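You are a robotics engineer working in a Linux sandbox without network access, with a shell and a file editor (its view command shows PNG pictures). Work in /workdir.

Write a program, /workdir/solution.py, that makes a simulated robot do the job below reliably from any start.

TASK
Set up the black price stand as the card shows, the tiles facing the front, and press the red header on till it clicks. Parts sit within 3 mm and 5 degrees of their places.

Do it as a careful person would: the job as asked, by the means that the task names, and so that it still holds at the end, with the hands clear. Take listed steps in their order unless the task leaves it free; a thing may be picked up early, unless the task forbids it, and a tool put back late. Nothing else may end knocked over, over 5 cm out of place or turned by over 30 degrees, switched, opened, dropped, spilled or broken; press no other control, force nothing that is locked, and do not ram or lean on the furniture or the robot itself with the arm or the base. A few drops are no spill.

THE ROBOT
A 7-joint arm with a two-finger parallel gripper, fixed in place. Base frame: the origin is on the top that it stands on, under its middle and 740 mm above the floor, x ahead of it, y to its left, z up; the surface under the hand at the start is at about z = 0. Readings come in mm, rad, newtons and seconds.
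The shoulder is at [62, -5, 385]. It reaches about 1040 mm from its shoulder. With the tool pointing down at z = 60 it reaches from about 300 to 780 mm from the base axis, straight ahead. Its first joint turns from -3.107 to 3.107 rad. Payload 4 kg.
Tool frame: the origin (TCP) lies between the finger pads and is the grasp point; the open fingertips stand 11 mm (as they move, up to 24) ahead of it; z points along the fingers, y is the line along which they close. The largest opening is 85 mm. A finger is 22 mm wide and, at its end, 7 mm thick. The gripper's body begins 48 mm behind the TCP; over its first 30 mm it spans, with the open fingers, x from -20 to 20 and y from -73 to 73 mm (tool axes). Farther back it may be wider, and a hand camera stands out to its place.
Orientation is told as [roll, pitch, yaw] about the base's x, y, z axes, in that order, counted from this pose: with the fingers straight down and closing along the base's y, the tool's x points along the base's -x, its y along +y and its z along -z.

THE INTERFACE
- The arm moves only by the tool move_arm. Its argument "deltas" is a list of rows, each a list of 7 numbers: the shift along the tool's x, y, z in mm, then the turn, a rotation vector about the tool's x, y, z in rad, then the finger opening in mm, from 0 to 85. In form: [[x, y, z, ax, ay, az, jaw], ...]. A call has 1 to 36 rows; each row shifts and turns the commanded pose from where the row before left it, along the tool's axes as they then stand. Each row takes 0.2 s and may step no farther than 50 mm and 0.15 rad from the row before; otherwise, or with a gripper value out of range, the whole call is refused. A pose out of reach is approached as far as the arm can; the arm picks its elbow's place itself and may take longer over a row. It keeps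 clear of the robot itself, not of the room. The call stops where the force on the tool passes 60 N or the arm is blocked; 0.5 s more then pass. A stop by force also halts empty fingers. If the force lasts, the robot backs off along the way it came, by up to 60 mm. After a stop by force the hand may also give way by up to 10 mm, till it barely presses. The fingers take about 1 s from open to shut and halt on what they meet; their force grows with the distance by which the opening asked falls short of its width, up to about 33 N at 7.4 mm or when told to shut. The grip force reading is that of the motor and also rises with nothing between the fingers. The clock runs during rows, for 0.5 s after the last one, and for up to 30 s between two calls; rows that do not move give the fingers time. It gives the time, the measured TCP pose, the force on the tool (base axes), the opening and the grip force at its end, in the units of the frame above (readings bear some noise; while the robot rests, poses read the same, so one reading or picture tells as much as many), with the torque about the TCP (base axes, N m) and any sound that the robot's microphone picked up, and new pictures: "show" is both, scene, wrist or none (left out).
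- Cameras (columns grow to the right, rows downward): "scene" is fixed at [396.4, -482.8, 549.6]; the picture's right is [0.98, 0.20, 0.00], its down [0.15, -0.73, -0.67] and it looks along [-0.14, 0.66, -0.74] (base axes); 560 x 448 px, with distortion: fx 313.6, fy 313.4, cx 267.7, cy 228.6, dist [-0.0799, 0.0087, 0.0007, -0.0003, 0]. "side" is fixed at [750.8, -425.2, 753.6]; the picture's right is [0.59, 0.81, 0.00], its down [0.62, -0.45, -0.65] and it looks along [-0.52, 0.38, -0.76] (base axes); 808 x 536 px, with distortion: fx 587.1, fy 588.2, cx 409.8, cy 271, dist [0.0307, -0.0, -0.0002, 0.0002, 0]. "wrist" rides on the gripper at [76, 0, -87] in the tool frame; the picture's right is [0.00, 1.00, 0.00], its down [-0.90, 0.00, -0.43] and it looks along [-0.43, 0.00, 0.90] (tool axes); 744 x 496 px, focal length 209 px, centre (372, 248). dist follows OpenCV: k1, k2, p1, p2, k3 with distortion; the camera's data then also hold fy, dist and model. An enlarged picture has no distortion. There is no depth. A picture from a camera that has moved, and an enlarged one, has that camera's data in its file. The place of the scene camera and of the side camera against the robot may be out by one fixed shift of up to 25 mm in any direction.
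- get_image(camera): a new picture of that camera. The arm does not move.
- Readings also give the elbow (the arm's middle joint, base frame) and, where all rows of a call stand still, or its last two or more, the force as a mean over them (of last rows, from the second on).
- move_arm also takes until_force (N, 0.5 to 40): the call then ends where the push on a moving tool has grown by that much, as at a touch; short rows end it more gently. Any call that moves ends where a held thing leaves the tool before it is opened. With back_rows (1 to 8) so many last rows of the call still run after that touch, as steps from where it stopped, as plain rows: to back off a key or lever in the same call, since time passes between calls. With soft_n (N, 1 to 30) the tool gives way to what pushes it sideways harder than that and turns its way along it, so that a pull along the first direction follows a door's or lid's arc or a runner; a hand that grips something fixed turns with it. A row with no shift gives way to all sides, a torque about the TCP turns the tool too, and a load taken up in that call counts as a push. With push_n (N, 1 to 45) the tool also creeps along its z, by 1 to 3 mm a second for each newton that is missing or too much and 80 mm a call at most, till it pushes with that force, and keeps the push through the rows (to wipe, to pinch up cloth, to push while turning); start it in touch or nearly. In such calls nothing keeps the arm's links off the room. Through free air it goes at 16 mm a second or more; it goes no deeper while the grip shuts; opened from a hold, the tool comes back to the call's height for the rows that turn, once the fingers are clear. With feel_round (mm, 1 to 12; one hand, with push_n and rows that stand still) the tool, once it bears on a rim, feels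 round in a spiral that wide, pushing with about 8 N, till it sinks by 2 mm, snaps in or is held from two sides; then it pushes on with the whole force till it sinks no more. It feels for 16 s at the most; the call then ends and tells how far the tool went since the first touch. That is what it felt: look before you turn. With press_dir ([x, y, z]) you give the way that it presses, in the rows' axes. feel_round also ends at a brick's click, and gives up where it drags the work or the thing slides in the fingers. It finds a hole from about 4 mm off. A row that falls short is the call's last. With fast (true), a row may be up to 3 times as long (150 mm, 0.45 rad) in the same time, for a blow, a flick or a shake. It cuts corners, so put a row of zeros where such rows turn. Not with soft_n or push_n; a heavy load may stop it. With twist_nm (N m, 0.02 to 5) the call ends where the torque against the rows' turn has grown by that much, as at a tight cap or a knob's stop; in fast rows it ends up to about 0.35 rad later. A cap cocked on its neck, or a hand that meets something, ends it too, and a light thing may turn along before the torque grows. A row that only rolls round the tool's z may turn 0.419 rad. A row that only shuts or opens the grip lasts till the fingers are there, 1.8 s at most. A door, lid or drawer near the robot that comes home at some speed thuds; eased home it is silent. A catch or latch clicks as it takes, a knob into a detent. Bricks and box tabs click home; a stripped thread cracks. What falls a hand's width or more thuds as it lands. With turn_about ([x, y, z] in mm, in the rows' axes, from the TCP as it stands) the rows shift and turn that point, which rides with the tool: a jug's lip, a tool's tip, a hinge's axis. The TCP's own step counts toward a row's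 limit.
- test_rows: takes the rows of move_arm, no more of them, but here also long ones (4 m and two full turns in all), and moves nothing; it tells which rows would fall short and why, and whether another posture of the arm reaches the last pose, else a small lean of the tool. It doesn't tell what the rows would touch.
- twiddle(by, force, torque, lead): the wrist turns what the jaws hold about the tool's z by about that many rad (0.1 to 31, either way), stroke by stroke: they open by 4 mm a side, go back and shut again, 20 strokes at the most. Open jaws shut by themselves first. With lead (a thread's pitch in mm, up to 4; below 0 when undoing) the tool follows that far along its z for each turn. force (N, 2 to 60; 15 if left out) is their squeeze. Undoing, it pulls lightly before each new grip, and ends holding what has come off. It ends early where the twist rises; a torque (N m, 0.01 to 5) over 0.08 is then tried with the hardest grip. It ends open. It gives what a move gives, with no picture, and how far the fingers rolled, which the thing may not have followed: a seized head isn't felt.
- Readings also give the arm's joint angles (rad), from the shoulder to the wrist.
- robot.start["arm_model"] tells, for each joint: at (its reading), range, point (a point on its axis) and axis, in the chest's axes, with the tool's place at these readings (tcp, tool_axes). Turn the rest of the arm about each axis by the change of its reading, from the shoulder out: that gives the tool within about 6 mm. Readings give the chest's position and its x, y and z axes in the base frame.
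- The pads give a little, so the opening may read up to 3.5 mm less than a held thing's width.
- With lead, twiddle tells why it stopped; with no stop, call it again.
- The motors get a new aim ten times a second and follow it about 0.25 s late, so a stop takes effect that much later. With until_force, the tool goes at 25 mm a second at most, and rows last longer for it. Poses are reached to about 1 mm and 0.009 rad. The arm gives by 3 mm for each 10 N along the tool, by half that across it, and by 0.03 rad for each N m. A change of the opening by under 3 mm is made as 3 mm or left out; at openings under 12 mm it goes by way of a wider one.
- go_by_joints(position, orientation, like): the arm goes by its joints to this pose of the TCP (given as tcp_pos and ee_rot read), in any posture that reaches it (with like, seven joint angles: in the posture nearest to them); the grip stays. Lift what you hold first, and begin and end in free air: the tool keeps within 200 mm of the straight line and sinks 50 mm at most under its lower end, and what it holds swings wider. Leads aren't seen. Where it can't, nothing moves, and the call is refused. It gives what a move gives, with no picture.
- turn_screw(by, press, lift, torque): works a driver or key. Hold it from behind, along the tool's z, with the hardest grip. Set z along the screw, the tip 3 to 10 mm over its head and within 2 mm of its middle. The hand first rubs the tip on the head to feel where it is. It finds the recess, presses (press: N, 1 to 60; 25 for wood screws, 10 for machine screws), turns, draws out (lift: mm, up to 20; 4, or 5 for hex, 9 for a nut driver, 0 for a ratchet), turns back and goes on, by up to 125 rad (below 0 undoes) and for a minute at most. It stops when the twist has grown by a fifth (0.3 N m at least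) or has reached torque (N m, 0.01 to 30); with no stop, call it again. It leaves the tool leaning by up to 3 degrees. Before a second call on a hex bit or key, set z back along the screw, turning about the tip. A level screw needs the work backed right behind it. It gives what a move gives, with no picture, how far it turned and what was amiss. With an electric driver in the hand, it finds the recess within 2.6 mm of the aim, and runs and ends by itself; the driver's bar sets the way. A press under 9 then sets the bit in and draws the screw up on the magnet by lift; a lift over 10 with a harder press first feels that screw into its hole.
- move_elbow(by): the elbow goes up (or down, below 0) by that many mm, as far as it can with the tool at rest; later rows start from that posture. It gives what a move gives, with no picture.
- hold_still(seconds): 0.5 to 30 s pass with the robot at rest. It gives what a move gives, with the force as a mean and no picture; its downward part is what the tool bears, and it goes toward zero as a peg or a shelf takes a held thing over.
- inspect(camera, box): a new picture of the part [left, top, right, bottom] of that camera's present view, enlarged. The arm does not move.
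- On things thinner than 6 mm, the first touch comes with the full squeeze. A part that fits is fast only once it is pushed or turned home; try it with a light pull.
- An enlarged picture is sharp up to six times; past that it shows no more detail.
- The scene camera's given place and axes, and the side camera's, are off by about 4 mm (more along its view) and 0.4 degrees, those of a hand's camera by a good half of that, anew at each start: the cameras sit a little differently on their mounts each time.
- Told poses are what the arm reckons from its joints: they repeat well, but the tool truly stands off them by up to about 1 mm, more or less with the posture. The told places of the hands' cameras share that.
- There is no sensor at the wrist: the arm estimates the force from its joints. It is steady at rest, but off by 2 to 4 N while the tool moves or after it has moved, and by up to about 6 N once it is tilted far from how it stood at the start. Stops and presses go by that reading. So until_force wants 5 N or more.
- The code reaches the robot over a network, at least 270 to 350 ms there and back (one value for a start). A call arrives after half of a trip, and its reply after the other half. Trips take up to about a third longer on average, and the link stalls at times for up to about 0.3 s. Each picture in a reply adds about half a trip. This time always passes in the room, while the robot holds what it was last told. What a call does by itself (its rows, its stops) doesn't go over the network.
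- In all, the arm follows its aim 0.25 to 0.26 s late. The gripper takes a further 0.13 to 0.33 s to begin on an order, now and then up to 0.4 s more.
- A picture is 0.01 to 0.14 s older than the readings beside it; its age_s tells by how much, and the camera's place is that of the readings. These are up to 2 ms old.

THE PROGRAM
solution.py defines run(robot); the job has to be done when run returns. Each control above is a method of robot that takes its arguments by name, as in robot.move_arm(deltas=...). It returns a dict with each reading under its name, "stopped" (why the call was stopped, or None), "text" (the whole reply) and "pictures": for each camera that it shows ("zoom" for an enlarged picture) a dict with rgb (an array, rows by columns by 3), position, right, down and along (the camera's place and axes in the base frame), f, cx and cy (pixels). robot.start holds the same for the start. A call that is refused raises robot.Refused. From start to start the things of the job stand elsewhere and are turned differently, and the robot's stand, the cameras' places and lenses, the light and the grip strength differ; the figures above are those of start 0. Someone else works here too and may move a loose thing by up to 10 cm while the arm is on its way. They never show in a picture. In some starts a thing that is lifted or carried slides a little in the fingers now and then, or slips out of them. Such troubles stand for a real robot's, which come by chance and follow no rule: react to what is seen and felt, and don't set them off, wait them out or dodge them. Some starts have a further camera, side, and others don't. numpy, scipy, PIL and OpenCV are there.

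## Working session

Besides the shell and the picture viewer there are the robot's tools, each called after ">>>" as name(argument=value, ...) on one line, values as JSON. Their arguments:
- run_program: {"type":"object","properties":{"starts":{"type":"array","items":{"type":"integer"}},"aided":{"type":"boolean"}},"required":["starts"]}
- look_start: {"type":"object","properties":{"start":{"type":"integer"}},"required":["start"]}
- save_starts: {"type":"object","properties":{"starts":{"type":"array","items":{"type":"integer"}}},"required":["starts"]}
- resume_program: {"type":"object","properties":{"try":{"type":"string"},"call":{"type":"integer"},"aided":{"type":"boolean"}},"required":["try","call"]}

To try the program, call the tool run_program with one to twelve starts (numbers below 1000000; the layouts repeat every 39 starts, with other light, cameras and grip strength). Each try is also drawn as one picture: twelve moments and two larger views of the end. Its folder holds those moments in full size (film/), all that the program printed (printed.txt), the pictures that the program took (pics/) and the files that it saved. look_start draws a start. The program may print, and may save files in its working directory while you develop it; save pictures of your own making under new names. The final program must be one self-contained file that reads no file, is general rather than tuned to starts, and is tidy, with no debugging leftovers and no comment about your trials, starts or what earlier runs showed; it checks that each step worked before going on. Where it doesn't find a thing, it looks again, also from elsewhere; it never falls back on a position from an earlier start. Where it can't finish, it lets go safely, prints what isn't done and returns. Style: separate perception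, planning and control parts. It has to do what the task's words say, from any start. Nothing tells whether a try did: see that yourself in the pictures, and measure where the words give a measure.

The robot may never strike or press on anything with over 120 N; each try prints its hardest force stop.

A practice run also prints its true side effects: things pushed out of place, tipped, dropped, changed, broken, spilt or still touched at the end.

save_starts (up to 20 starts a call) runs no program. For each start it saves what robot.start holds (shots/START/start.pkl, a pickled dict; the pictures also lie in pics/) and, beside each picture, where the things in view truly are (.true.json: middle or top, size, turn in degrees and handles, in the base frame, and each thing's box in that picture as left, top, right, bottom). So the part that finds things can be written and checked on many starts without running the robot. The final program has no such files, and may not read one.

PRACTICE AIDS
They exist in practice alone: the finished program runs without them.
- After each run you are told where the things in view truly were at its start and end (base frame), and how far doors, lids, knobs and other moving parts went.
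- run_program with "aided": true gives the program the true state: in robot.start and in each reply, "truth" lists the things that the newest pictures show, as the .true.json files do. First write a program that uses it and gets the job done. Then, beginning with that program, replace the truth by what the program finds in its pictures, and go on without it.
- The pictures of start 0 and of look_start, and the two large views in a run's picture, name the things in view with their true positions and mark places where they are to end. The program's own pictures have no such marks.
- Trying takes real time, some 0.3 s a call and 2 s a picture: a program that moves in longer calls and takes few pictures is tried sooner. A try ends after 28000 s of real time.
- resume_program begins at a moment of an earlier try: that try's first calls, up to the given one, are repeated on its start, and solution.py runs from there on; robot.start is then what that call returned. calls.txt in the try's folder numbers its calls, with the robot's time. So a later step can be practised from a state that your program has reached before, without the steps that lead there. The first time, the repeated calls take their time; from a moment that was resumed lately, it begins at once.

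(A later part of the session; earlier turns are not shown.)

>>> run_program(starts=[26,27,28,30,31,32,33,34,35,36,37,38], aided=true)

```text
start 26: the program ran to its end; ended at 340 s after 141 calls; force stops 0; side effects: none; picture: runs/023_start26/film.png
truly, at the start (base frame, mm): price stand middle [317.0, 39.0, 42.0], turned -162.0 degrees; currency tile middle [456.0, 203.0, 39.0], turned -150.0 degrees; number two tile middle [478.0, 308.0, 39.0], turned -150.0 degrees; number six tile middle [192.0, -130.0, 39.0], turned -134.0 degrees; number two tile middle [199.0, -238.0, 39.0], turned -134.0 degrees; sale header middle [410.0, -56.0, 18.0], turned -135.0 degrees; price change card middle [599.0, -68.0, 133.0], turned -130.0 degrees; number three tile middle [518.0, 239.0, 39.0], turned -150.0 degrees; tile holder middle [467.0, 256.0, 9.0], turned -150.0 degrees; number nine tile middle [416.0, 272.0, 39.0], turned -150.0 degrees; number nine tile middle [249.0, -186.0, 39.0], turned -134.0 degrees
truly, at the end (base frame, mm): price stand middle [317.0, 39.0, 42.0], turned -162.0 degrees; currency tile middle [382.0, 60.0, 43.0], turned -162.0 degrees; number two tile middle [251.0, 17.0, 43.0], turned -162.0 degrees; number six tile middle [295.0, 32.0, 43.0], turned -162.0 degrees; number two tile middle [338.0, 46.0, 43.0], turned -162.0 degrees; sale header middle [317.0, 39.0, 92.0], turned -162.0 degrees; number nine tile middle [416.0, 272.0, 39.0], turned -150.0 degrees; tile holder middle [467.0, 256.0, 9.0], turned -150.0 degrees; number three tile middle [518.0, 239.0, 39.0], turned -150.0 degrees; number nine tile middle [249.0, -186.0, 39.0], turned -134.0 degrees; price change card middle [599.0, -68.0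, 133.0], turned -130.0 degrees; number four tile middle [141.0, -182.0, 39.0], turned -134.0 degrees; tile holder middle [195.0, -184.0, 9.0], turned -134.0 degrees
The price stand is set up as the card shows, and the header has clicked on.
calls 141 cpu 22

start 27: the program ran to its end; ended at 512 s after 202 calls; force stops 0; side effects: none; picture: runs/023_start27/film.png
truly, at the start (base frame, mm): price stand middle [326.0, 38.0, 42.0], turned -135.0 degrees; currency tile middle [516.0, 235.0, 39.0], turned -132.0 degrees; number two tile middle [504.0, 342.0, 39.0], turned -132.0 degrees; number six tile middle [147.0, -111.0, 39.0], turned -127.0 degrees; number two tile middle [168.0, -217.0, 39.0], turned -127.0 degrees; sale header middle [399.0, -10.0, 18.0], turned -139.0 degrees; price change card middle [452.0, -159.0, 133.0], turned -133.0 degrees; number nine tile middle [211.0, -159.0, 39.0], turned -127.0 degrees
truly, at the end (base frame, mm): price stand middle [326.0, 38.0, 42.0], turned -135.0 degrees; currency tile middle [375.0, 86.0, 43.0], turned -135.0 degrees; number two tile middle [277.0, -11.0, 43.0], turned -135.0 degrees; number six tile middle [309.0, 21.0, 43.0], turned -136.0 degrees; number two tile middle [342.0, 53.0, 43.0], turned -135.0 degrees; sale header middle [326.0, 38.0, 92.0], turned -135.0 degrees; number nine tile middle [456.0, 288.0, 39.0], turned -132.0 degrees; tile holder middle [510.0, 289.0, 9.0], turned -132.0 degrees; number three tile middle [564.0, 289.0, 39.0], turned -132.0 degrees; number nine tile middle [211.0, -159.0, 39.0], turned -127.0 degrees; price change card middle [452.0, -159.0, 133.0], turned -133.0 degrees; tile holder middle [158.0, -164.0, 9.0], turned -127.0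 degrees; number four tile middle [104.0, -169.0, 39.0], turned -127.0 degrees
Trying again, as the tile did not come to rest in its place.
The price stand is set up as the card shows, and the header has clicked on.
calls 202 cpu 63

start 28: the program ran to its end; ended at 342 s after 144 calls; force stops 0; side effects: none; picture: runs/023_start28/film.png
truly, at the start (base frame, mm): price stand middle [494.0, 313.0, 42.0], turned 178.0 degrees; currency tile middle [754.0, 156.0, 39.0], turned -153.0 degrees; number two tile middle [782.0, 260.0, 39.0], turned -153.0 degrees; number six tile middle [282.0, 358.0, 39.0], turned -177.0 degrees; number two tile middle [214.0, 275.0, 39.0], turned -177.0 degrees; sale header middle [424.0, 173.0, 18.0], turned 168.0 degrees; price change card middle [443.0, 0.0, 133.0], turned 180.0 degrees; number nine tile middle [718.0, 228.0, 39.0], turned -153.0 degrees; tile holder middle [768.0, 208.0, 9.0], turned -153.0 degrees; number three tile middle [818.0, 189.0, 39.0], turned -153.0 degrees; number nine tile middle [286.0, 278.0, 39.0], turned -177.0 degrees; tile holder middle [248.0, 316.0, 9.0], turned -177.0 degrees
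truly, at the end (base frame, mm): price stand middle [494.0, 313.0, 42.0], turned 178.0 degrees; currency tile middle [563.0, 311.0, 43.0], turned 178.0 degrees; number two tile middle [517.0, 313.0, 43.0], turned 178.0 degrees; number six tile middle [471.0, 314.0, 43.0], turned 178.0 degrees; number two tile middle [425.0, 316.0, 43.0], turned 178.0 degrees; sale header middle [494.0, 313.0, 92.0], turned 178.0 degrees; number nine tile middle [286.0, 278.0, 39.0], turned -177.0 degrees; number nine tile middle [718.0, 228.0, 39.0], turned -153.0 degrees; tile holder middle [248.0, 316.0, 9.0], turned -177.0 degrees; number four tile middle [210.0, 355.0, 39.0], turned -177.0 degrees; tile holder middle [768.0, 208.0, 9.0], turned -153.0 degrees; price change card middle [443.0, 0.0, 133.0], turned 180.0 degrees; number three tile middle [818.0, 189.0, 39.0], turned -153.0 degrees
The price stand is set up as the card shows, and the header has clicked on.
calls 144 cpu 23

start 30: the program ran to its end; ended at 438 s after 177 calls; force stops 0; side effects: none; picture: runs/023_start30/film.png
truly, at the start (base frame, mm): price stand middle [460.0, 55.0, 42.0], turned 39.0 degrees; currency tile middle [334.0, -95.0, 39.0], turned 16.0 degrees; number two tile middle [287.0, -192.0, 39.0], turned 16.0 degrees; number six tile middle [692.0, 178.0, 39.0], turned 19.0 degrees; number two tile middle [735.0, 278.0, 39.0], turned 19.0 degrees; sale header middle [319.0, 81.0, 11.0], turned -125.0 degrees; number nine tile middle [357.0, -172.0, 39.0], turned 16.0 degrees; tile holder middle [311.0, -144.0, 9.0], turned 16.0 degrees; number three tile middle [265.0, -115.0, 39.0], turned 16.0 degrees; number four tile middle [761.0, 202.0, 39.0],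 turned 19.0 degrees; number nine tile middle [666.0, 254.0, 39.0], turned 19.0 degrees; tile holder middle [713.0, 228.0, 9.0], turned 19.0 degrees
truly, at the end (base frame, mm): price stand middle [460.0, 55.0, 42.0], turned 39.0 degrees; currency tile middle [406.0, 11.0, 43.0], turned 39.0 degrees; number two tile middle [442.0, 40.0, 43.0], turned 39.0 degrees; number six tile middle [478.0, 69.0, 43.0], turned 39.0 degrees; number two tile middle [513.0, 98.0, 43.0], turned 39.0 degrees; sale header middle [460.0, 55.0, 92.0], turned -141.0 degrees; number nine tile middle [357.0, -172.0, 39.0], turned 16.0 degrees; tile holder middle [311.0, -144.0, 9.0], turned 16.0 degrees; number three tile middle [265.0, -115.0, 39.0], turned 16.0 degrees; number nine tile middle [666.0, 254.0, 39.0], turned 19.0 degrees; tile holder middle [713.0, 228.0, 9.0], turned 19.0 degrees; number four tile middle [761.0, 202.0, 39.0], turned 19.0 degrees; price change card middle [301.0, 298.0, 133.0], turned 45.0 degrees
The price stand is set up as the card shows, and the header has clicked on.
calls 177 cpu 56

start 31: the program ran to its end; ended at 507 s after 185 calls; force stops 0; side effects: none; picture: runs/023_start31/film.png
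truly, at the start (base frame, mm): price stand middle [335.0, 413.0, 42.0], turned 81.0 degrees; currency tile middle [323.0, 170.0, 39.0], turned 91.0 degrees; number two tile middle [404.0, 100.0, 39.0], turned 91.0 degrees; number six tile middle [339.0, 647.0, 39.0], turned 60.0 degrees; number two tile middle [306.0, 750.0, 39.0], turned 60.0 degrees; sale header middle [195.0, 391.0, 11.0], turned -105.0 degrees; number nine tile middle [403.0, 172.0, 39.0], turned 91.0 degrees; number three tile middle [324.0, 99.0, 39.0], turned 91.0 degrees; tile holder middle [364.0, 135.0, 9.0], turned 91.0 degrees
truly, at the end (base frame, mm): price stand middle [335.0, 413.0, 42.0], turned 81.0 degrees; currency tile middle [324.0, 345.0, 43.0], turned 81.0 degrees; number two tile middle [346.0, 480.0, 43.0], turned 81.0 degrees; number six tile middle [339.0, 435.0, 43.0], turned 81.0 degrees; number two tile middle [331.0, 390.0, 43.0], turned 81.0 degrees; sale header middle [335.0, 413.0, 92.0], turned -99.0 degrees; number nine tile middle [403.0, 172.0, 39.0], turned 91.0 degrees; tile holder middle [364.0, 135.0, 9.0], turned 91.0 degrees; number four tile middle [375.0, 709.0, 39.0], turned 60.0 degrees; number three tile middle [324.0, 99.0, 39.0], turned 91.0 degrees; number nine tile middle [270.0, 688.0, 39.0], turned 60.0 degrees; tile holder middle [322.0, 698.0, 9.0], turned 60.0 degrees; price change card middle [8.0, 484.0, 133.0], turned 92.0 degrees
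Trying again, as the header is not where it was.
The price stand is set up as the card shows, and the header has clicked on.
calls 183 cpu 70

start 32: the program ran to its end; ended at 338 s after 146 calls; force stops 0; side effects: none; picture: runs/023_start32/film.png
truly, at the start (base frame, mm): price stand middle [275.0, 490.0, 42.0], turned -88.0 degrees; currency tile middle [187.0, 680.0, 39.0], turned -128.0 degrees; number two tile middle [168.0, 786.0, 39.0], turned -128.0 degrees; number six tile middle [235.0, 206.0, 39.0], turned -63.0 degrees; number two tile middle [338.0, 178.0, 39.0], turned -63.0 degrees; sale header middle [377.0, 540.0, 18.0], turned -88.0 degrees; number nine tile middle [123.0, 729.0, 39.0], turned -128.0 degrees; tile holder middle [177.0, 733.0, 9.0], turned -128.0 degrees
truly, at the end (base frame, mm): price stand middle [275.0, 490.0, 42.0], turned -88.0 degrees; currency tile middle [272.0, 559.0, 43.0], turned -88.0 degrees; number two tile middle [274.0, 513.0, 43.0], turned -88.0 degrees; number six tile middle [276.0, 467.0, 43.0], turned -87.0 degrees; number two tile middle [278.0, 421.0, 43.0], turned -87.0 degrees; sale header middle [275.0, 490.0, 92.0], turned -88.0 degrees; number nine tile middle [306.0, 242.0, 39.0], turned -63.0 degrees; tile holder middle [287.0, 192.0, 9.0], turned -63.0 degrees; number three tile middle [231.0, 737.0, 39.0], turned -128.0 degrees; price change card middle [543.0, 539.0, 133.0], turned -89.0 degrees; number four tile middle [267.0, 142.0, 39.0], turned -63.0 degrees; number nine tile middle [123.0, 729.0, 39.0], turned -128.0 degrees; tile holder middle [177.0, 733.0, 9.0], turned -128.0 degrees
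The price stand is set up as the card shows, and the header has clicked on.
calls 144 cpu 25

start 33: the program ran to its end; ended at 676 s after 298 calls; force stops 0; side effects: none; picture: runs/023_start33/film.png
truly, at the start (base frame, mm): price stand middle [446.0, 169.0, 42.0], turned -133.0 degrees; currency tile middle [598.0, 332.0, 39.0], turned -151.0 degrees; number two tile middle [623.0, 437.0, 39.0], turned -151.0 degrees; number six tile middle [301.0, -77.0, 39.0], turned -174.0 degrees; number two tile middle [238.0, -164.0, 39.0], turned -174.0 degrees; sale header middle [482.0, 18.0, 11.0], turned 58.0 degrees; number nine tile middle [559.0, 403.0, 39.0], turned -151.0 degrees
truly, at the end (base frame, mm): price stand middle [446.0, 169.0, 42.0], turned -133.0 degrees; currency tile middle [493.0, 220.0, 43.0], turned -133.0 degrees; number two tile middle [462.0, 186.0, 43.0], turned -133.0 degrees; number six tile middle [431.0, 153.0, 43.0], turned -133.0 degrees; number two tile middle [400.0, 119.0, 43.0], turned -133.0 degrees; sale header middle [457.0, 180.0, 98.0], turned 47.0 degrees; number nine tile middle [559.0, 403.0, 39.0], turned -151.0 degrees; price change card middle [664.0, -50.0, 133.0], turned -132.0 degrees; tile holder middle [610.0, 385.0, 9.0], turned -151.0 degrees; number three tile middle [661.0, 367.0, 39.0], turned -151.0 degrees; number four tile middle [229.0, -85.0, 39.0], turned -174.0 degrees; number nine tile middle [310.0, -156.0, 39.0], turned -174.0 degrees; tile holder middle [270.0, -121.0, 9.0], turned -174.0 degrees
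Trying again, as the header is not where it was.
Stopped, as the header is not where it was: 0 of the tiles still to be set, the header not pressed on.
calls 298 cpu 66

start 34: the program ran to its end; ended at 422 s after 171 calls; force stops 0; side effects: none; picture: runs/023_start34/film.png
truly, at the start (base frame, mm): price stand middle [515.0, -103.0, 42.0], turned 170.0 degrees; currency tile middle [773.0, -172.0, 39.0], turned -171.0 degrees; number two tile middle [832.0, -82.0, 39.0], turned -171.0 degrees; number six tile middle [324.0, -37.0, 39.0], turned -171.0 degrees; number two tile middle [265.0, -127.0, 39.0], turned -171.0 degrees; sale header middle [556.0, -209.0, 11.0], turned 8.0 degrees; price change card middle [502.0, -375.0, 133.0], turned -179.0 degrees; number nine tile middle [337.0, -116.0, 39.0], turned -171.0 degrees; tile holder middle [295.0, -82.0, 9.0], turned -171.0 degrees
truly, at the end (base frame, mm): price stand middle [515.0, -103.0, 42.0], turned 170.0 degrees; currency tile middle [582.0, -115.0, 43.0], turned 170.0 degrees; number two tile middle [537.0, -107.0, 43.0], turned 170.0 degrees; number six tile middle [492.0, -99.0, 43.0], turned 170.0 degrees; number two tile middle [447.0, -92.0, 43.0], turned 170.0 degrees; sale header middle [515.0, -103.0, 92.0], turned -10.0 degrees; number nine tile middle [337.0, -116.0, 39.0], turned -171.0 degrees; number nine tile middle [761.0, -93.0, 39.0], turned -171.0 degrees; tile holder middle [295.0, -82.0, 9.0], turned -171.0 degrees; number four tile middle [253.0, -48.0, 39.0], turned -171.0 degrees; tile holder middle [803.0, -127.0, 9.0], turned -171.0 degrees; price change card middle [502.0, -375.0, 133.0], turned -179.0 degrees; number three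 tile middle [844.0, -162.0, 39.0], turned -171.0 degrees
The price stand is set up as the card shows, and the header has clicked on.
calls 170 cpu 53

start 35: the program ran to its end; ended at 332 s after 142 calls; force stops 0; side effects: none; picture: runs/023_start35/film.png
truly, at the start (base frame, mm): price stand middle [490.0, 308.0, 42.0], turned -151.0 degrees; currency tile middle [763.0, 185.0, 39.0], turned 177.0 degrees; number two tile middle [840.0, 261.0, 39.0], turned 177.0 degrees; number six tile middle [261.0, 403.0, 39.0], turned -180.0 degrees; number two tile middle [189.0, 322.0, 39.0], turned -180.0 degrees; sale header middle [527.0, 168.0, 18.0], turned -171.0 degrees; number nine tile middle [261.0, 323.0, 39.0], turned -180.0 degrees; tile holder middle [225.0, 362.0, 9.0], turned -180.0 degrees; number four tile middle [189.0, 402.0, 39.0], turned -180.0 degrees; price change card middle [531.0, 9.0, 133.0], turned 180.0 degrees; number nine tile middle [768.0, 265.0, 39.0], turned 177.0 degrees
truly, at the end (base frame, mm): price stand middle [490.0, 308.0, 42.0], turned -151.0 degrees; currency tile middle [550.0, 340.0, 43.0], turned -151.0 degrees; number two tile middle [510.0, 319.0, 43.0], turned -151.0 degrees; number six tile middle [470.0, 297.0, 43.0], turned -152.0 degrees; number two tile middle [429.0, 275.0, 43.0], turned -152.0 degrees; sale header middle [490.0, 308.0, 92.0], turned -151.0 degrees; number nine tile middle [261.0, 323.0, 39.0], turned -180.0 degrees; tile holder middle [225.0, 363.0, 9.0], turned -180.0 degrees; number four tile middle [189.0, 402.0, 39.0], turned -180.0 degrees; number nine tile middle [768.0, 265.0, 39.0], turned 177.0 degrees; price change card middle [531.0, 9.0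, 133.0], turned 180.0 degrees; tile holder middle [801.0, 223.0, 9.0], turned 177.0 degrees; number three tile middle [835.0, 181.0, 39.0], turned 177.0 degrees
The price stand is set up as the card shows, and the header has clicked on.
calls 142 cpu 24

start 36: the program ran to its end; ended at 349 s after 144 calls; force stops 0; side effects: none; picture: runs/023_start36/film.png
truly, at the start (base frame, mm): price stand middle [468.0, -181.0, 42.0], turned -159.0 degrees; currency tile middle [717.0, -263.0, 39.0], turned -170.0 degrees; number two tile middle [774.0, -172.0, 39.0], turned -170.0 degrees; number six tile middle [277.0, -166.0, 39.0], turned -180.0 degrees; number two tile middle [205.0, -246.0, 39.0], turned -180.0 degrees; sale header middle [429.0, -343.0, 18.0], turned 160.0 degrees; number nine tile middle [703.0, -184.0, 39.0], turned -170.0 degrees; tile holder middle [746.0, -218.0, 9.0], turned -170.0 degrees; number three tile middle [788.0, -251.0, 39.0], turned -170.0 degrees; number nine tile middle [277.0, -246.0, 39.0], turned -180.0 degrees
truly, at the end (base frame, mm): price stand middle [468.0, -181.0, 42.0], turned -159.0 degrees; currency tile middle [532.0, -157.0, 43.0], turned -158.0 degrees; number two tile middle [490.0, -173.0, 43.0], turned -159.0 degrees; number six tile middle [447.0, -190.0, 43.0], turned -159.0 degrees; number two tile middle [404.0, -207.0, 43.0], turned -159.0 degrees; sale header middle [468.0, -181.0, 92.0], turned 21.0 degrees; number nine tile middle [277.0, -246.0, 39.0], turned -180.0 degrees; tile holder middle [241.0, -206.0, 9.0], turned -180.0 degrees; number four tile middle [205.0, -166.0, 39.0], turned -180.0 degrees; number nine tile middle [703.0, -184.0, 39.0], turned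 -170.0 degrees; tile holder middle [746.0, -218.0, 9.0], turned -170.0 degrees; number three tile middle [788.0, -251.0, 39.0], turned -170.0 degrees; price change card middle [508.0, -532.0, 133.0], turned 174.0 degrees
The price stand is set up as the card shows, and the header has clicked on.
calls 144 cpu 24

start 37: the program ran to its end; ended at 414 s after 156 calls; force stops 0; side effects: none; picture: runs/023_start37/film.png
truly, at the start (base frame, mm): price stand middle [445.0, -153.0, 42.0], turned -12.0 degrees; currency tile middle [632.0, -248.0, 39.0], turned 172.0 degrees; number two tile middle [715.0, -179.0, 39.0], turned 172.0 degrees; number six tile middle [181.0, -204.0, 39.0], turned 150.0 degrees; number two tile middle [78.0, -238.0, 39.0], turned 150.0 degrees; sale header middle [440.0, -296.0, 18.0], turned -175.0 degrees; number nine tile middle [644.0, -169.0, 39.0], turned 172.0 degrees; tile holder middle [673.0, -214.0, 9.0], turned 172.0 degrees; number three tile middle [703.0, -258.0, 39.0], turned 172.0 degrees; price change card middle [302.0, -435.0, 133.0], turned 179.0 degrees
truly, at the end (base frame, mm): price stand middle [445.0, -153.0, 42.0], turned -13.0 degrees; currency tile middle [378.0, -138.0, 43.0], turned -13.0 degrees; number two tile middle [423.0, -148.0, 43.0], turned -12.0 degrees; number six tile middle [467.0, -158.0, 43.0], turned -13.0 degrees; number two tile middle [512.0, -168.0, 43.0], turned -13.0 degrees; sale header middle [445.0, -153.0, 92.0], turned 167.0 degrees; number nine tile middle [643.0, -169.0, 39.0], turned 172.0 degrees; price change card middle [302.0, -435.0, 133.0], turned 179.0 degrees; tile holder middle [673.0, -214.0, 9.0], turned 172.0 degrees;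 number three tile middle [703.0, -258.0, 39.0], turned 172.0 degrees; number nine tile middle [141.0, -274.0, 39.0], turned 150.0 degrees; number four tile middle [118.0, -168.0, 39.0], turned 150.0 degrees; tile holder middle [130.0, -221.0, 9.0], turned 150.0 degrees
Trying again, as the tile did not come to rest in its place.
The price stand is set up as the card shows, and the header has clicked on.
calls 156 cpu 25

start 38: the program ran to its end; ended at 287 s after 100 calls; force stops 0; side effects: none; picture: runs/023_start38/film.png
truly, at the start (base frame, mm): price stand middle [514.0, 100.0, 42.0], turned 46.0 degrees; currency tile middle [330.0, -29.0, 39.0], turned 41.0 degrees; number two tile middle [329.0, -137.0, 39.0], turned 41.0 degrees; number six tile middle [666.0, 256.0, 39.0], turned 15.0 degrees; number two tile middle [715.0, 352.0, 39.0], turned 15.0 degrees; sale header middle [447.0, 188.0, 18.0], turned 42.0 degrees; number nine tile middle [383.0, -89.0, 39.0], turned 41.0 degrees; number three tile middle [276.0, -77.0, 39.0], turned 41.0 degrees; tile holder middle [329.0, -83.0, 9.0], turned 41.0 degrees
truly, at the end (base frame, mm): price stand middle [514.0, 100.0, 42.0], turned 46.0 degrees; currency tile middle [330.0, -29.0, 39.0], turned 41.0 degrees; number two tile middle [329.0, -137.0, 39.0], turned 41.0 degrees; number six tile middle [666.0, 256.0, 39.0], turned 15.0 degrees; number two tile middle [715.0, 352.0, 39.0], turned 15.0 degrees; sale header middle [447.0, 188.0, 18.0], turned 42.0 degrees; price change card middle [270.0, 238.0, 133.0], turned 51.0 degrees
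Trying again, as the card was not found.
Trying again, as the card was not found.
Trying again, as the card was not found.
Trying again, as the card was not found.
Trying again, as the card was not found.
Trying again, as the card was not found.
Trying again, as the card was not found.
Trying again, as the card was not found.
Trying again, as the card was not found.
Trying again, as the card was not found.
Trying again, as the card was not found.
Trying again, as the card was not found.
Stopped, as the card was not found: 4 of the tiles still to be set, the header not pressed on.
calls 100 cpu 21
```

```bash
cd /workdir && ls && wc -l src/* && cat build.sh && ls runs | tail -40
```

```text
__pycache__
build.sh
dev
mont.py
old
pics
runs
shots
solution.py
src
start0
tmp
tr.sh
ts.sh
  289 src/1_geometry.py
  665 src/2_perception.py
  384 src/3_planning.py
   70 src/4_control.py
  365 src/5_job.py
 1773 total
#!/bin/bash
cd /workdir
cat src/[0-9]_*.py > solution.py
cp solution.py dev/clean.py
if [ -n "$1" ]; then cat dev/recorder.py >> solution.py; fi
if [ -n "$2" ]; then cat $2 >> solution.py; fi
python3 -m py_compile solution.py && wc -l dev/clean.py | cut -d' ' -f1
015_start0
016_start1
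016_start4
017_start12
017_start4
017_start5
017_start6
018_start12
019_start12
020_start12
020_start13
020_start16
020_start2
020_start4
020_start5
021_start12
022_start13
022_start14
022_start15
022_start17
022_start18
022_start19
022_start20
022_start21
022_start22
022_start23
022_start24
022_start25
023_start26
023_start27
023_start28
023_start30
023_start31
023_start32
023_start33
023_start34
023_start35
023_start36
023_start37
023_start38
```

```bash
cd /workdir && cat src/1_geometry.py
```

```text
"""Set up the price stand as the card shows and press the red header on.

The program has five parts: geometry (frames, boxes, the things' shapes), perception (finding,
measuring and reading things in pictures), planning (postures, routes, viewpoints, grasps),
control (the arm's calls) and the job itself. Lengths are in mm, angles in rad, and a pose is a
4 x 4 matrix in the robot's base frame.
"""
import itertools
from contextlib import suppress
from dataclasses import dataclass, field

import cv2
import numpy as np
from scipy.spatial.transform import Rotation

# ======================================================================================
# Geometry
# ======================================================================================

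X, Y, Z = np.eye(3)
inverse = np.linalg.inv
POINTING_DOWN = np.diag([-1.0, 1.0, -1.0, 1.0])
SIGNS = np.array(list(itertools.product((-1.0, 1.0), repeat=3)))


class Trouble(Exception):
    """A step that did not work."""


class Refusal(Trouble):
    """A call that the robot did not take."""


def frame(origin=(0, 0, 0), turn=(0, 0, 0)):
    pose = np.eye(4)
    pose[:3, :3] = Rotation.from_rotvec(turn).as_matrix()
    pose[:3, 3] = origin
    return pose


def frame_of_axes(origin, x, y, z):
    pose = np.eye(4)
    pose[:3] = np.column_stack([x, y, z, origin])
    return pose


def level(x, y, yaw, z=0.0):
    return frame((x, y, z), yaw * Z)


def raised(pose, height):
    return frame(height * Z) @ pose


def carry(pose, points):
    return points @ pose[:3, :3].T + pose[:3, 3]


def unit(vectors):
    return vectors / np.maximum(np.linalg.norm(vectors, axis=-1, keepdims=True), 1e-9)


def apart(a, b):
    """The distance and the angle between two poses."""
    turn = Rotation.from_matrix(a[:3, :3].T @ b[:3, :3])
    return np.linalg.norm(a[:3, 3] - b[:3, 3]), turn.magnitude()


def ramp(value, zero, one):
    return np.clip((value - zero) / (one - zero), 0.0, 1.0)


HALF_TURN = frame(turn=np.pi * Z)


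class Boxes:
    """A set of oriented boxes, for collisions and for lines of sight."""

    def __init__(self, frames=(), halves=()):
        self.frames = np.reshape(frames, (-1, 4, 4))
        self.halves = np.reshape(halves, (-1, 3))

    @classmethod
    def spanning(cls, *spans):
        """Boxes along the axes, each given as (x0, x1, y0, y1, z0, z1)."""
        spans = np.reshape(spans, (-1, 3, 2)).astype(float)
        return cls([frame(span.mean(1)) for span in spans], np.ptp(spans, axis=2) / 2)

    @classmethod
    def bar(cls, start, end, across, half_across, half_thick):
        """A bar from start to end whose width lies along the direction `across`."""
        start, end = np.asarray(start, float), np.asarray(end, float)
        z = unit(end - start)
        x = unit(across - z * (across @ z))
        pose = frame_of_axes((start + end) / 2, x, np.cross(z, x), z)
        return cls([pose], [half_across, half_thick, np.linalg.norm(end - start) / 2 + half_thick])

    def __add__(self, other):
        return Boxes(np.concatenate([self.frames, other.frames]),
                     np.concatenate([self.halves, other.halves]))

    def at(self, pose):
        return Boxes(pose @ self.frames, self.halves)

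    def grown(self, by):
        return Boxes(self.frames, self.halves + by)

    def corners(self):
        return np.concatenate([carry(f, SIGNS * h) for f, h in zip(self.frames, self.halves)])

    def contain(self, points):
        inside = np.zeros(points.shape[:-1], bool)
        for back, half in zip(inverse(self.frames), self.halves):
            inside |= (np.abs(carry(back, points)) < half).all(-1)
        return inside

    def hide(self, points, eyes):
        """Whether a box lies between each point and its eye."""
        hidden = np.zeros(np.broadcast_shapes(points.shape, np.shape(eyes))[:-1], bool)
        for back, half in zip(inverse(self.frames), self.halves):
            start = carry(back, points)
            way = carry(back, eyes) - start
            way = np.where(np.abs(way) < 1e-6, 1e-6, way)
            one, two = (-half - start) / way, (half - start) / way
            enter, leave = np.minimum(one, two).max(-1), np.maximum(one, two).min(-1)
            hidden |= np.maximum(enter, 0) < np.minimum(leave, 1)
        return hidden

    def clearance(self, frames, halves, most=40.0):
        """For each row of `frames` (rows, boxes, 4, 4), a lower bound of its gap to these boxes."""
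        rows, count = frames.shape[:2]
        gaps = np.full(rows, most)
        frames, halves = frames.reshape(-1, 4, 4), np.tile(halves, (rows, 1))
        radii = np.linalg.norm(halves, axis=1)
        for back, half in zip(inverse(self.frames), self.halves):
            centres = carry(back, frames[:, :3, 3])
            near = np.flatnonzero((np.abs(centres) - half).max(1) - radii < most)
            axes = (back[:3, :3] @ frames[near, :3, :3]).transpose(0, 2, 1)
            own = np.broadcast_to(np.eye(3), axes.shape)
            crossed = np.cross(axes[:, :, None], own[:, None]).reshape(-1, 9, 3)
            ways = unit(np.concatenate([own, axes, crossed], axis=1))
            spread = np.abs(ways @ axes.transpose(0, 2, 1)) @ halves[near, :, None]
            gap = np.abs(ways @ centres[near, :, None]) - spread
            gap = gap[..., 0] - np.abs(ways) @ half
            gap[np.linalg.norm(ways, axis=2) < 0.5] = -np.inf
            np.minimum.at(gaps, near // count, gap.max(1))
        return gaps


def box_edges(boxes):
    """Each edge as (start, end, normal of one face, normal of the other)."""
    edges = []
    for pose, half in zip(boxes.frames, boxes.halves):
        axes = pose[:3, :3].T
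        for k, i, j in itertools.product(range(3), (-1, 1), (-1, 1)):
            a, b = (k + 1) % 3, (k + 2) % 3
            middle = pose[:3, 3] + i * half[a] * axes[a] + j * half[b] * axes[b]
            reach = half[k] * axes[k]
            edges.append((middle - reach, middle + reach, i * axes[a], j * axes[b]))
    return edges


def drawn_edges(plane, x0, x1, y0, y1):
    """The sides of a rectangle in the x-y plane of the pose `plane`."""
    ring = carry(plane, np.array([(x0, y0, 0), (x1, y0, 0), (x1, y1, 0), (x0, y1, 0)], float))
    return [(ring[i - 1], ring[i], plane[:3, 2], plane[:3, 2]) for i in range(4)]


@dataclass(eq=False)
class Shape:
    """A thing's solid boxes, and its edges as short pieces of five points, each with the normals
    of its two faces and the width of its bevel."""
    solids: Boxes
    pieces: np.ndarray
    faces: np.ndarray
    bevels: np.ndarray

    @classmethod
    def of(cls, solids, edges=None, piece=12.0, bevel=0.0):
        pieces, faces = [], []
        for start, end, one, two in box_edges(solids) if edges is None else edges:
            length = np.linalg.norm(end - start)
            count = max(2, round(length / piece))
            steps = np.linspace(1.5, length - 1.5, 5 * count)[:, None]
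            pieces += list((start + steps * unit(end - start)).reshape(count, 5, 3))
            faces += [(one, two)] * count
        return cls(solids, np.array(pieces), np.array(faces), np.full(len(pieces), bevel))

    def with_parts(self, parts):
        """This shape and others, given as (shape, pose), as one."""
        parts = [(self, np.eye(4)), *parts]
        return Shape(sum((shape.solids.at(pose) for shape, pose in parts), Boxes()),
                     np.concatenate([carry(pose, shape.pieces) for shape, pose in parts]),
                     np.concatenate([shape.faces @ pose[:3, :3].T for shape, pose in parts]),
                     np.concatenate([shape.bevels for shape, _ in parts]))


# Every thing has its length along x and shows its front towards -y. Tiles and the header have
# their origin in their middle; the stand, the holders and the card have it under their middle.

TILE = Shape.of(Boxes.spanning((-20, 20, -7, 7, -30, 30)), piece=8.0, bevel=0.8)
TILE_FACE = frame((0, -7, 4), np.pi / 2 * X)
TILE_TOP = frame(30 * Z)

HEADER = Shape.of(Boxes.spanning((-114, 114, -11, 11, -18, 18)), bevel=1.0)
HEADER_UNDERSIDE = frame(-18 * Z, np.pi * X)

STAND_TOP, POST_X, PEG_TOP = 28.0, 104.0, 84.0
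SLOTS = [frame((x, 0, 43)) for x in (-69, -23, 23, 69)]
HEADER_SEAT = frame(92 * Z)
STAND_FRONT = frame((0, -37.5, 14), np.pi / 2 * X)
STAND_BODY = Boxes.spanning((-120, 120, -37.5, 37.5, 0, STAND_TOP),
                            (-112, -96, -10, 10, STAND_TOP, 74), (96, 112, -10, 10, STAND_TOP, 74))
STAND_PEGS = Boxes.spanning((-108, -100, -4, 4, 74, PEG_TOP), (100, 108, -4, 4, 74, PEG_TOP))
STAND = Shape.of(STAND_BODY + STAND_PEGS, box_edges(STAND_BODY) + [
    edge for slot in SLOTS
    for edge in drawn_edges(frame((slot[0, 3], 0, STAND_TOP)), -21.8, 21.8, -8.8, 8.8)[1::2]])

HOLDER_TOP = 18.0
HOLDER = Shape.of(Boxes.spanning((-70, 70, -62.5, 62.5, 0, HOLDER_TOP)))
POCKETS = [frame((x, y, 39)) for x in (-36, 36) for y in (-40, 40)]

CARD_FACE = frame(-92 * Y, np.radians(62) * X)
CARD_SHEET, CARD_TITLE = (-213, 213, 0, 305), (-213, 213, 262, 305)
CARD_BANNER, CARD_PLINTH = (-159.5, 159.5, 163, 205.5), (-171, 171, 37, 75.5)
CARD_POSTS = [(-157.5, -138.5, 75.5, 163), (138.5, 157.5, 75.5, 163)]
CARD_CELLS = [CARD_FACE @ frame((x, 117.6, 0)) for x in (-99.7, -33.2, 33.2, 99.7)]
CARD = Shape.of(Boxes.spanning(CARD_SHEET + (-4, 0)).at(CARD_FACE)
                + Boxes.spanning((-170, 170, 0, 97, 0, 170), (-213, 213, -80, 97, 0, 5)),
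                [edge for area in (CARD_SHEET, CARD_TITLE, CARD_BANNER, CARD_PLINTH, *CARD_POSTS)
                 for edge in drawn_edges(CARD_FACE, *area)], piece=20.0)

TABLE = Boxes.spanning((-2000, 2000, -2000, 2000, -100, 0))
ROBOT_BASE = Boxes.spanning((-95, 118, -130, 215, 64, 100), (-95, 100, -75, 150, 0, 64),
                            (14, 106, -50, 50, 100, 430), (-92, -28, 138, 202, 100, 1200))
SHOULDER, MAST = np.array([60.0, 0.0, 385.0]), np.array([-60.0, 170.0])


def fingertip(opening):
    """How far the fingertips stand ahead of the TCP; the fingers swing on links of 57 mm."""
    return np.sqrt(57.4 ** 2 - (opening / 2 - 5.5) ** 2) - 32.9


def pad_boxes(opening):
    """The end of one finger, in the tool's frame."""
    gap, tip = opening / 2, fingertip(opening)
    return Boxes.spanning((-11, 11, gap, gap + 7, tip - 38, tip), (-8, 8, gap + 7, gap + 14, tip - 45, tip - 3))


def hand_boxes(opening):
    """The hand in the tool's frame: fingers, their links, palm, wrist and camera."""
    gap, tip = opening / 2, fingertip(opening)
    crank = (0, 57 + opening / 17, -64 - opening / 4)
    finger = (pad_boxes(opening) + Boxes.spanning((-15, 15, gap + 1, gap + 24, tip - 54, tip - 38))
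              + Boxes.bar((0, gap + 25.7, tip - 51), crank, X, 14, 7)
              + Boxes.bar((0, gap + 7.7, tip - 44.5), (0, 13.2, -77.5), X, 19.5, 6))
    return finger + finger.at(HALF_TURN) + Boxes.spanning(
        (-20, 20, -22, 22, -66, -48), (-20, 20, -62, 62, -95, -64), (-38, 38, -38, 38, -140, -88),
        (-57, -37, -15, 15, -122, -86), (-45, 45, -45, 45, -350, -140), (40, 90, -52, 52, -175, -135))


HAND_CAMERA = Boxes.spanning((38, 102, -15, 15, -128, -84))


@dataclass(eq=False)
class Thing:
    name: str
    shape: Shape
    pose: np.ndarray
    carrier: "Thing" = None
    glyphs: list = field(default_factory=list)
    is_found: bool = False
    is_read: bool = False

    @property
    def boxes(self):
        return self.shape.solids.at(self.pose)

    @property
    def place(self):
        return self.pose[:3, 3]


def boxes_of(things):
    return sum((thing.boxes for thing in things), Boxes())


def lowest(shape, pose):
    return shape.solids.at(pose).corners()[:, 2].min()
```

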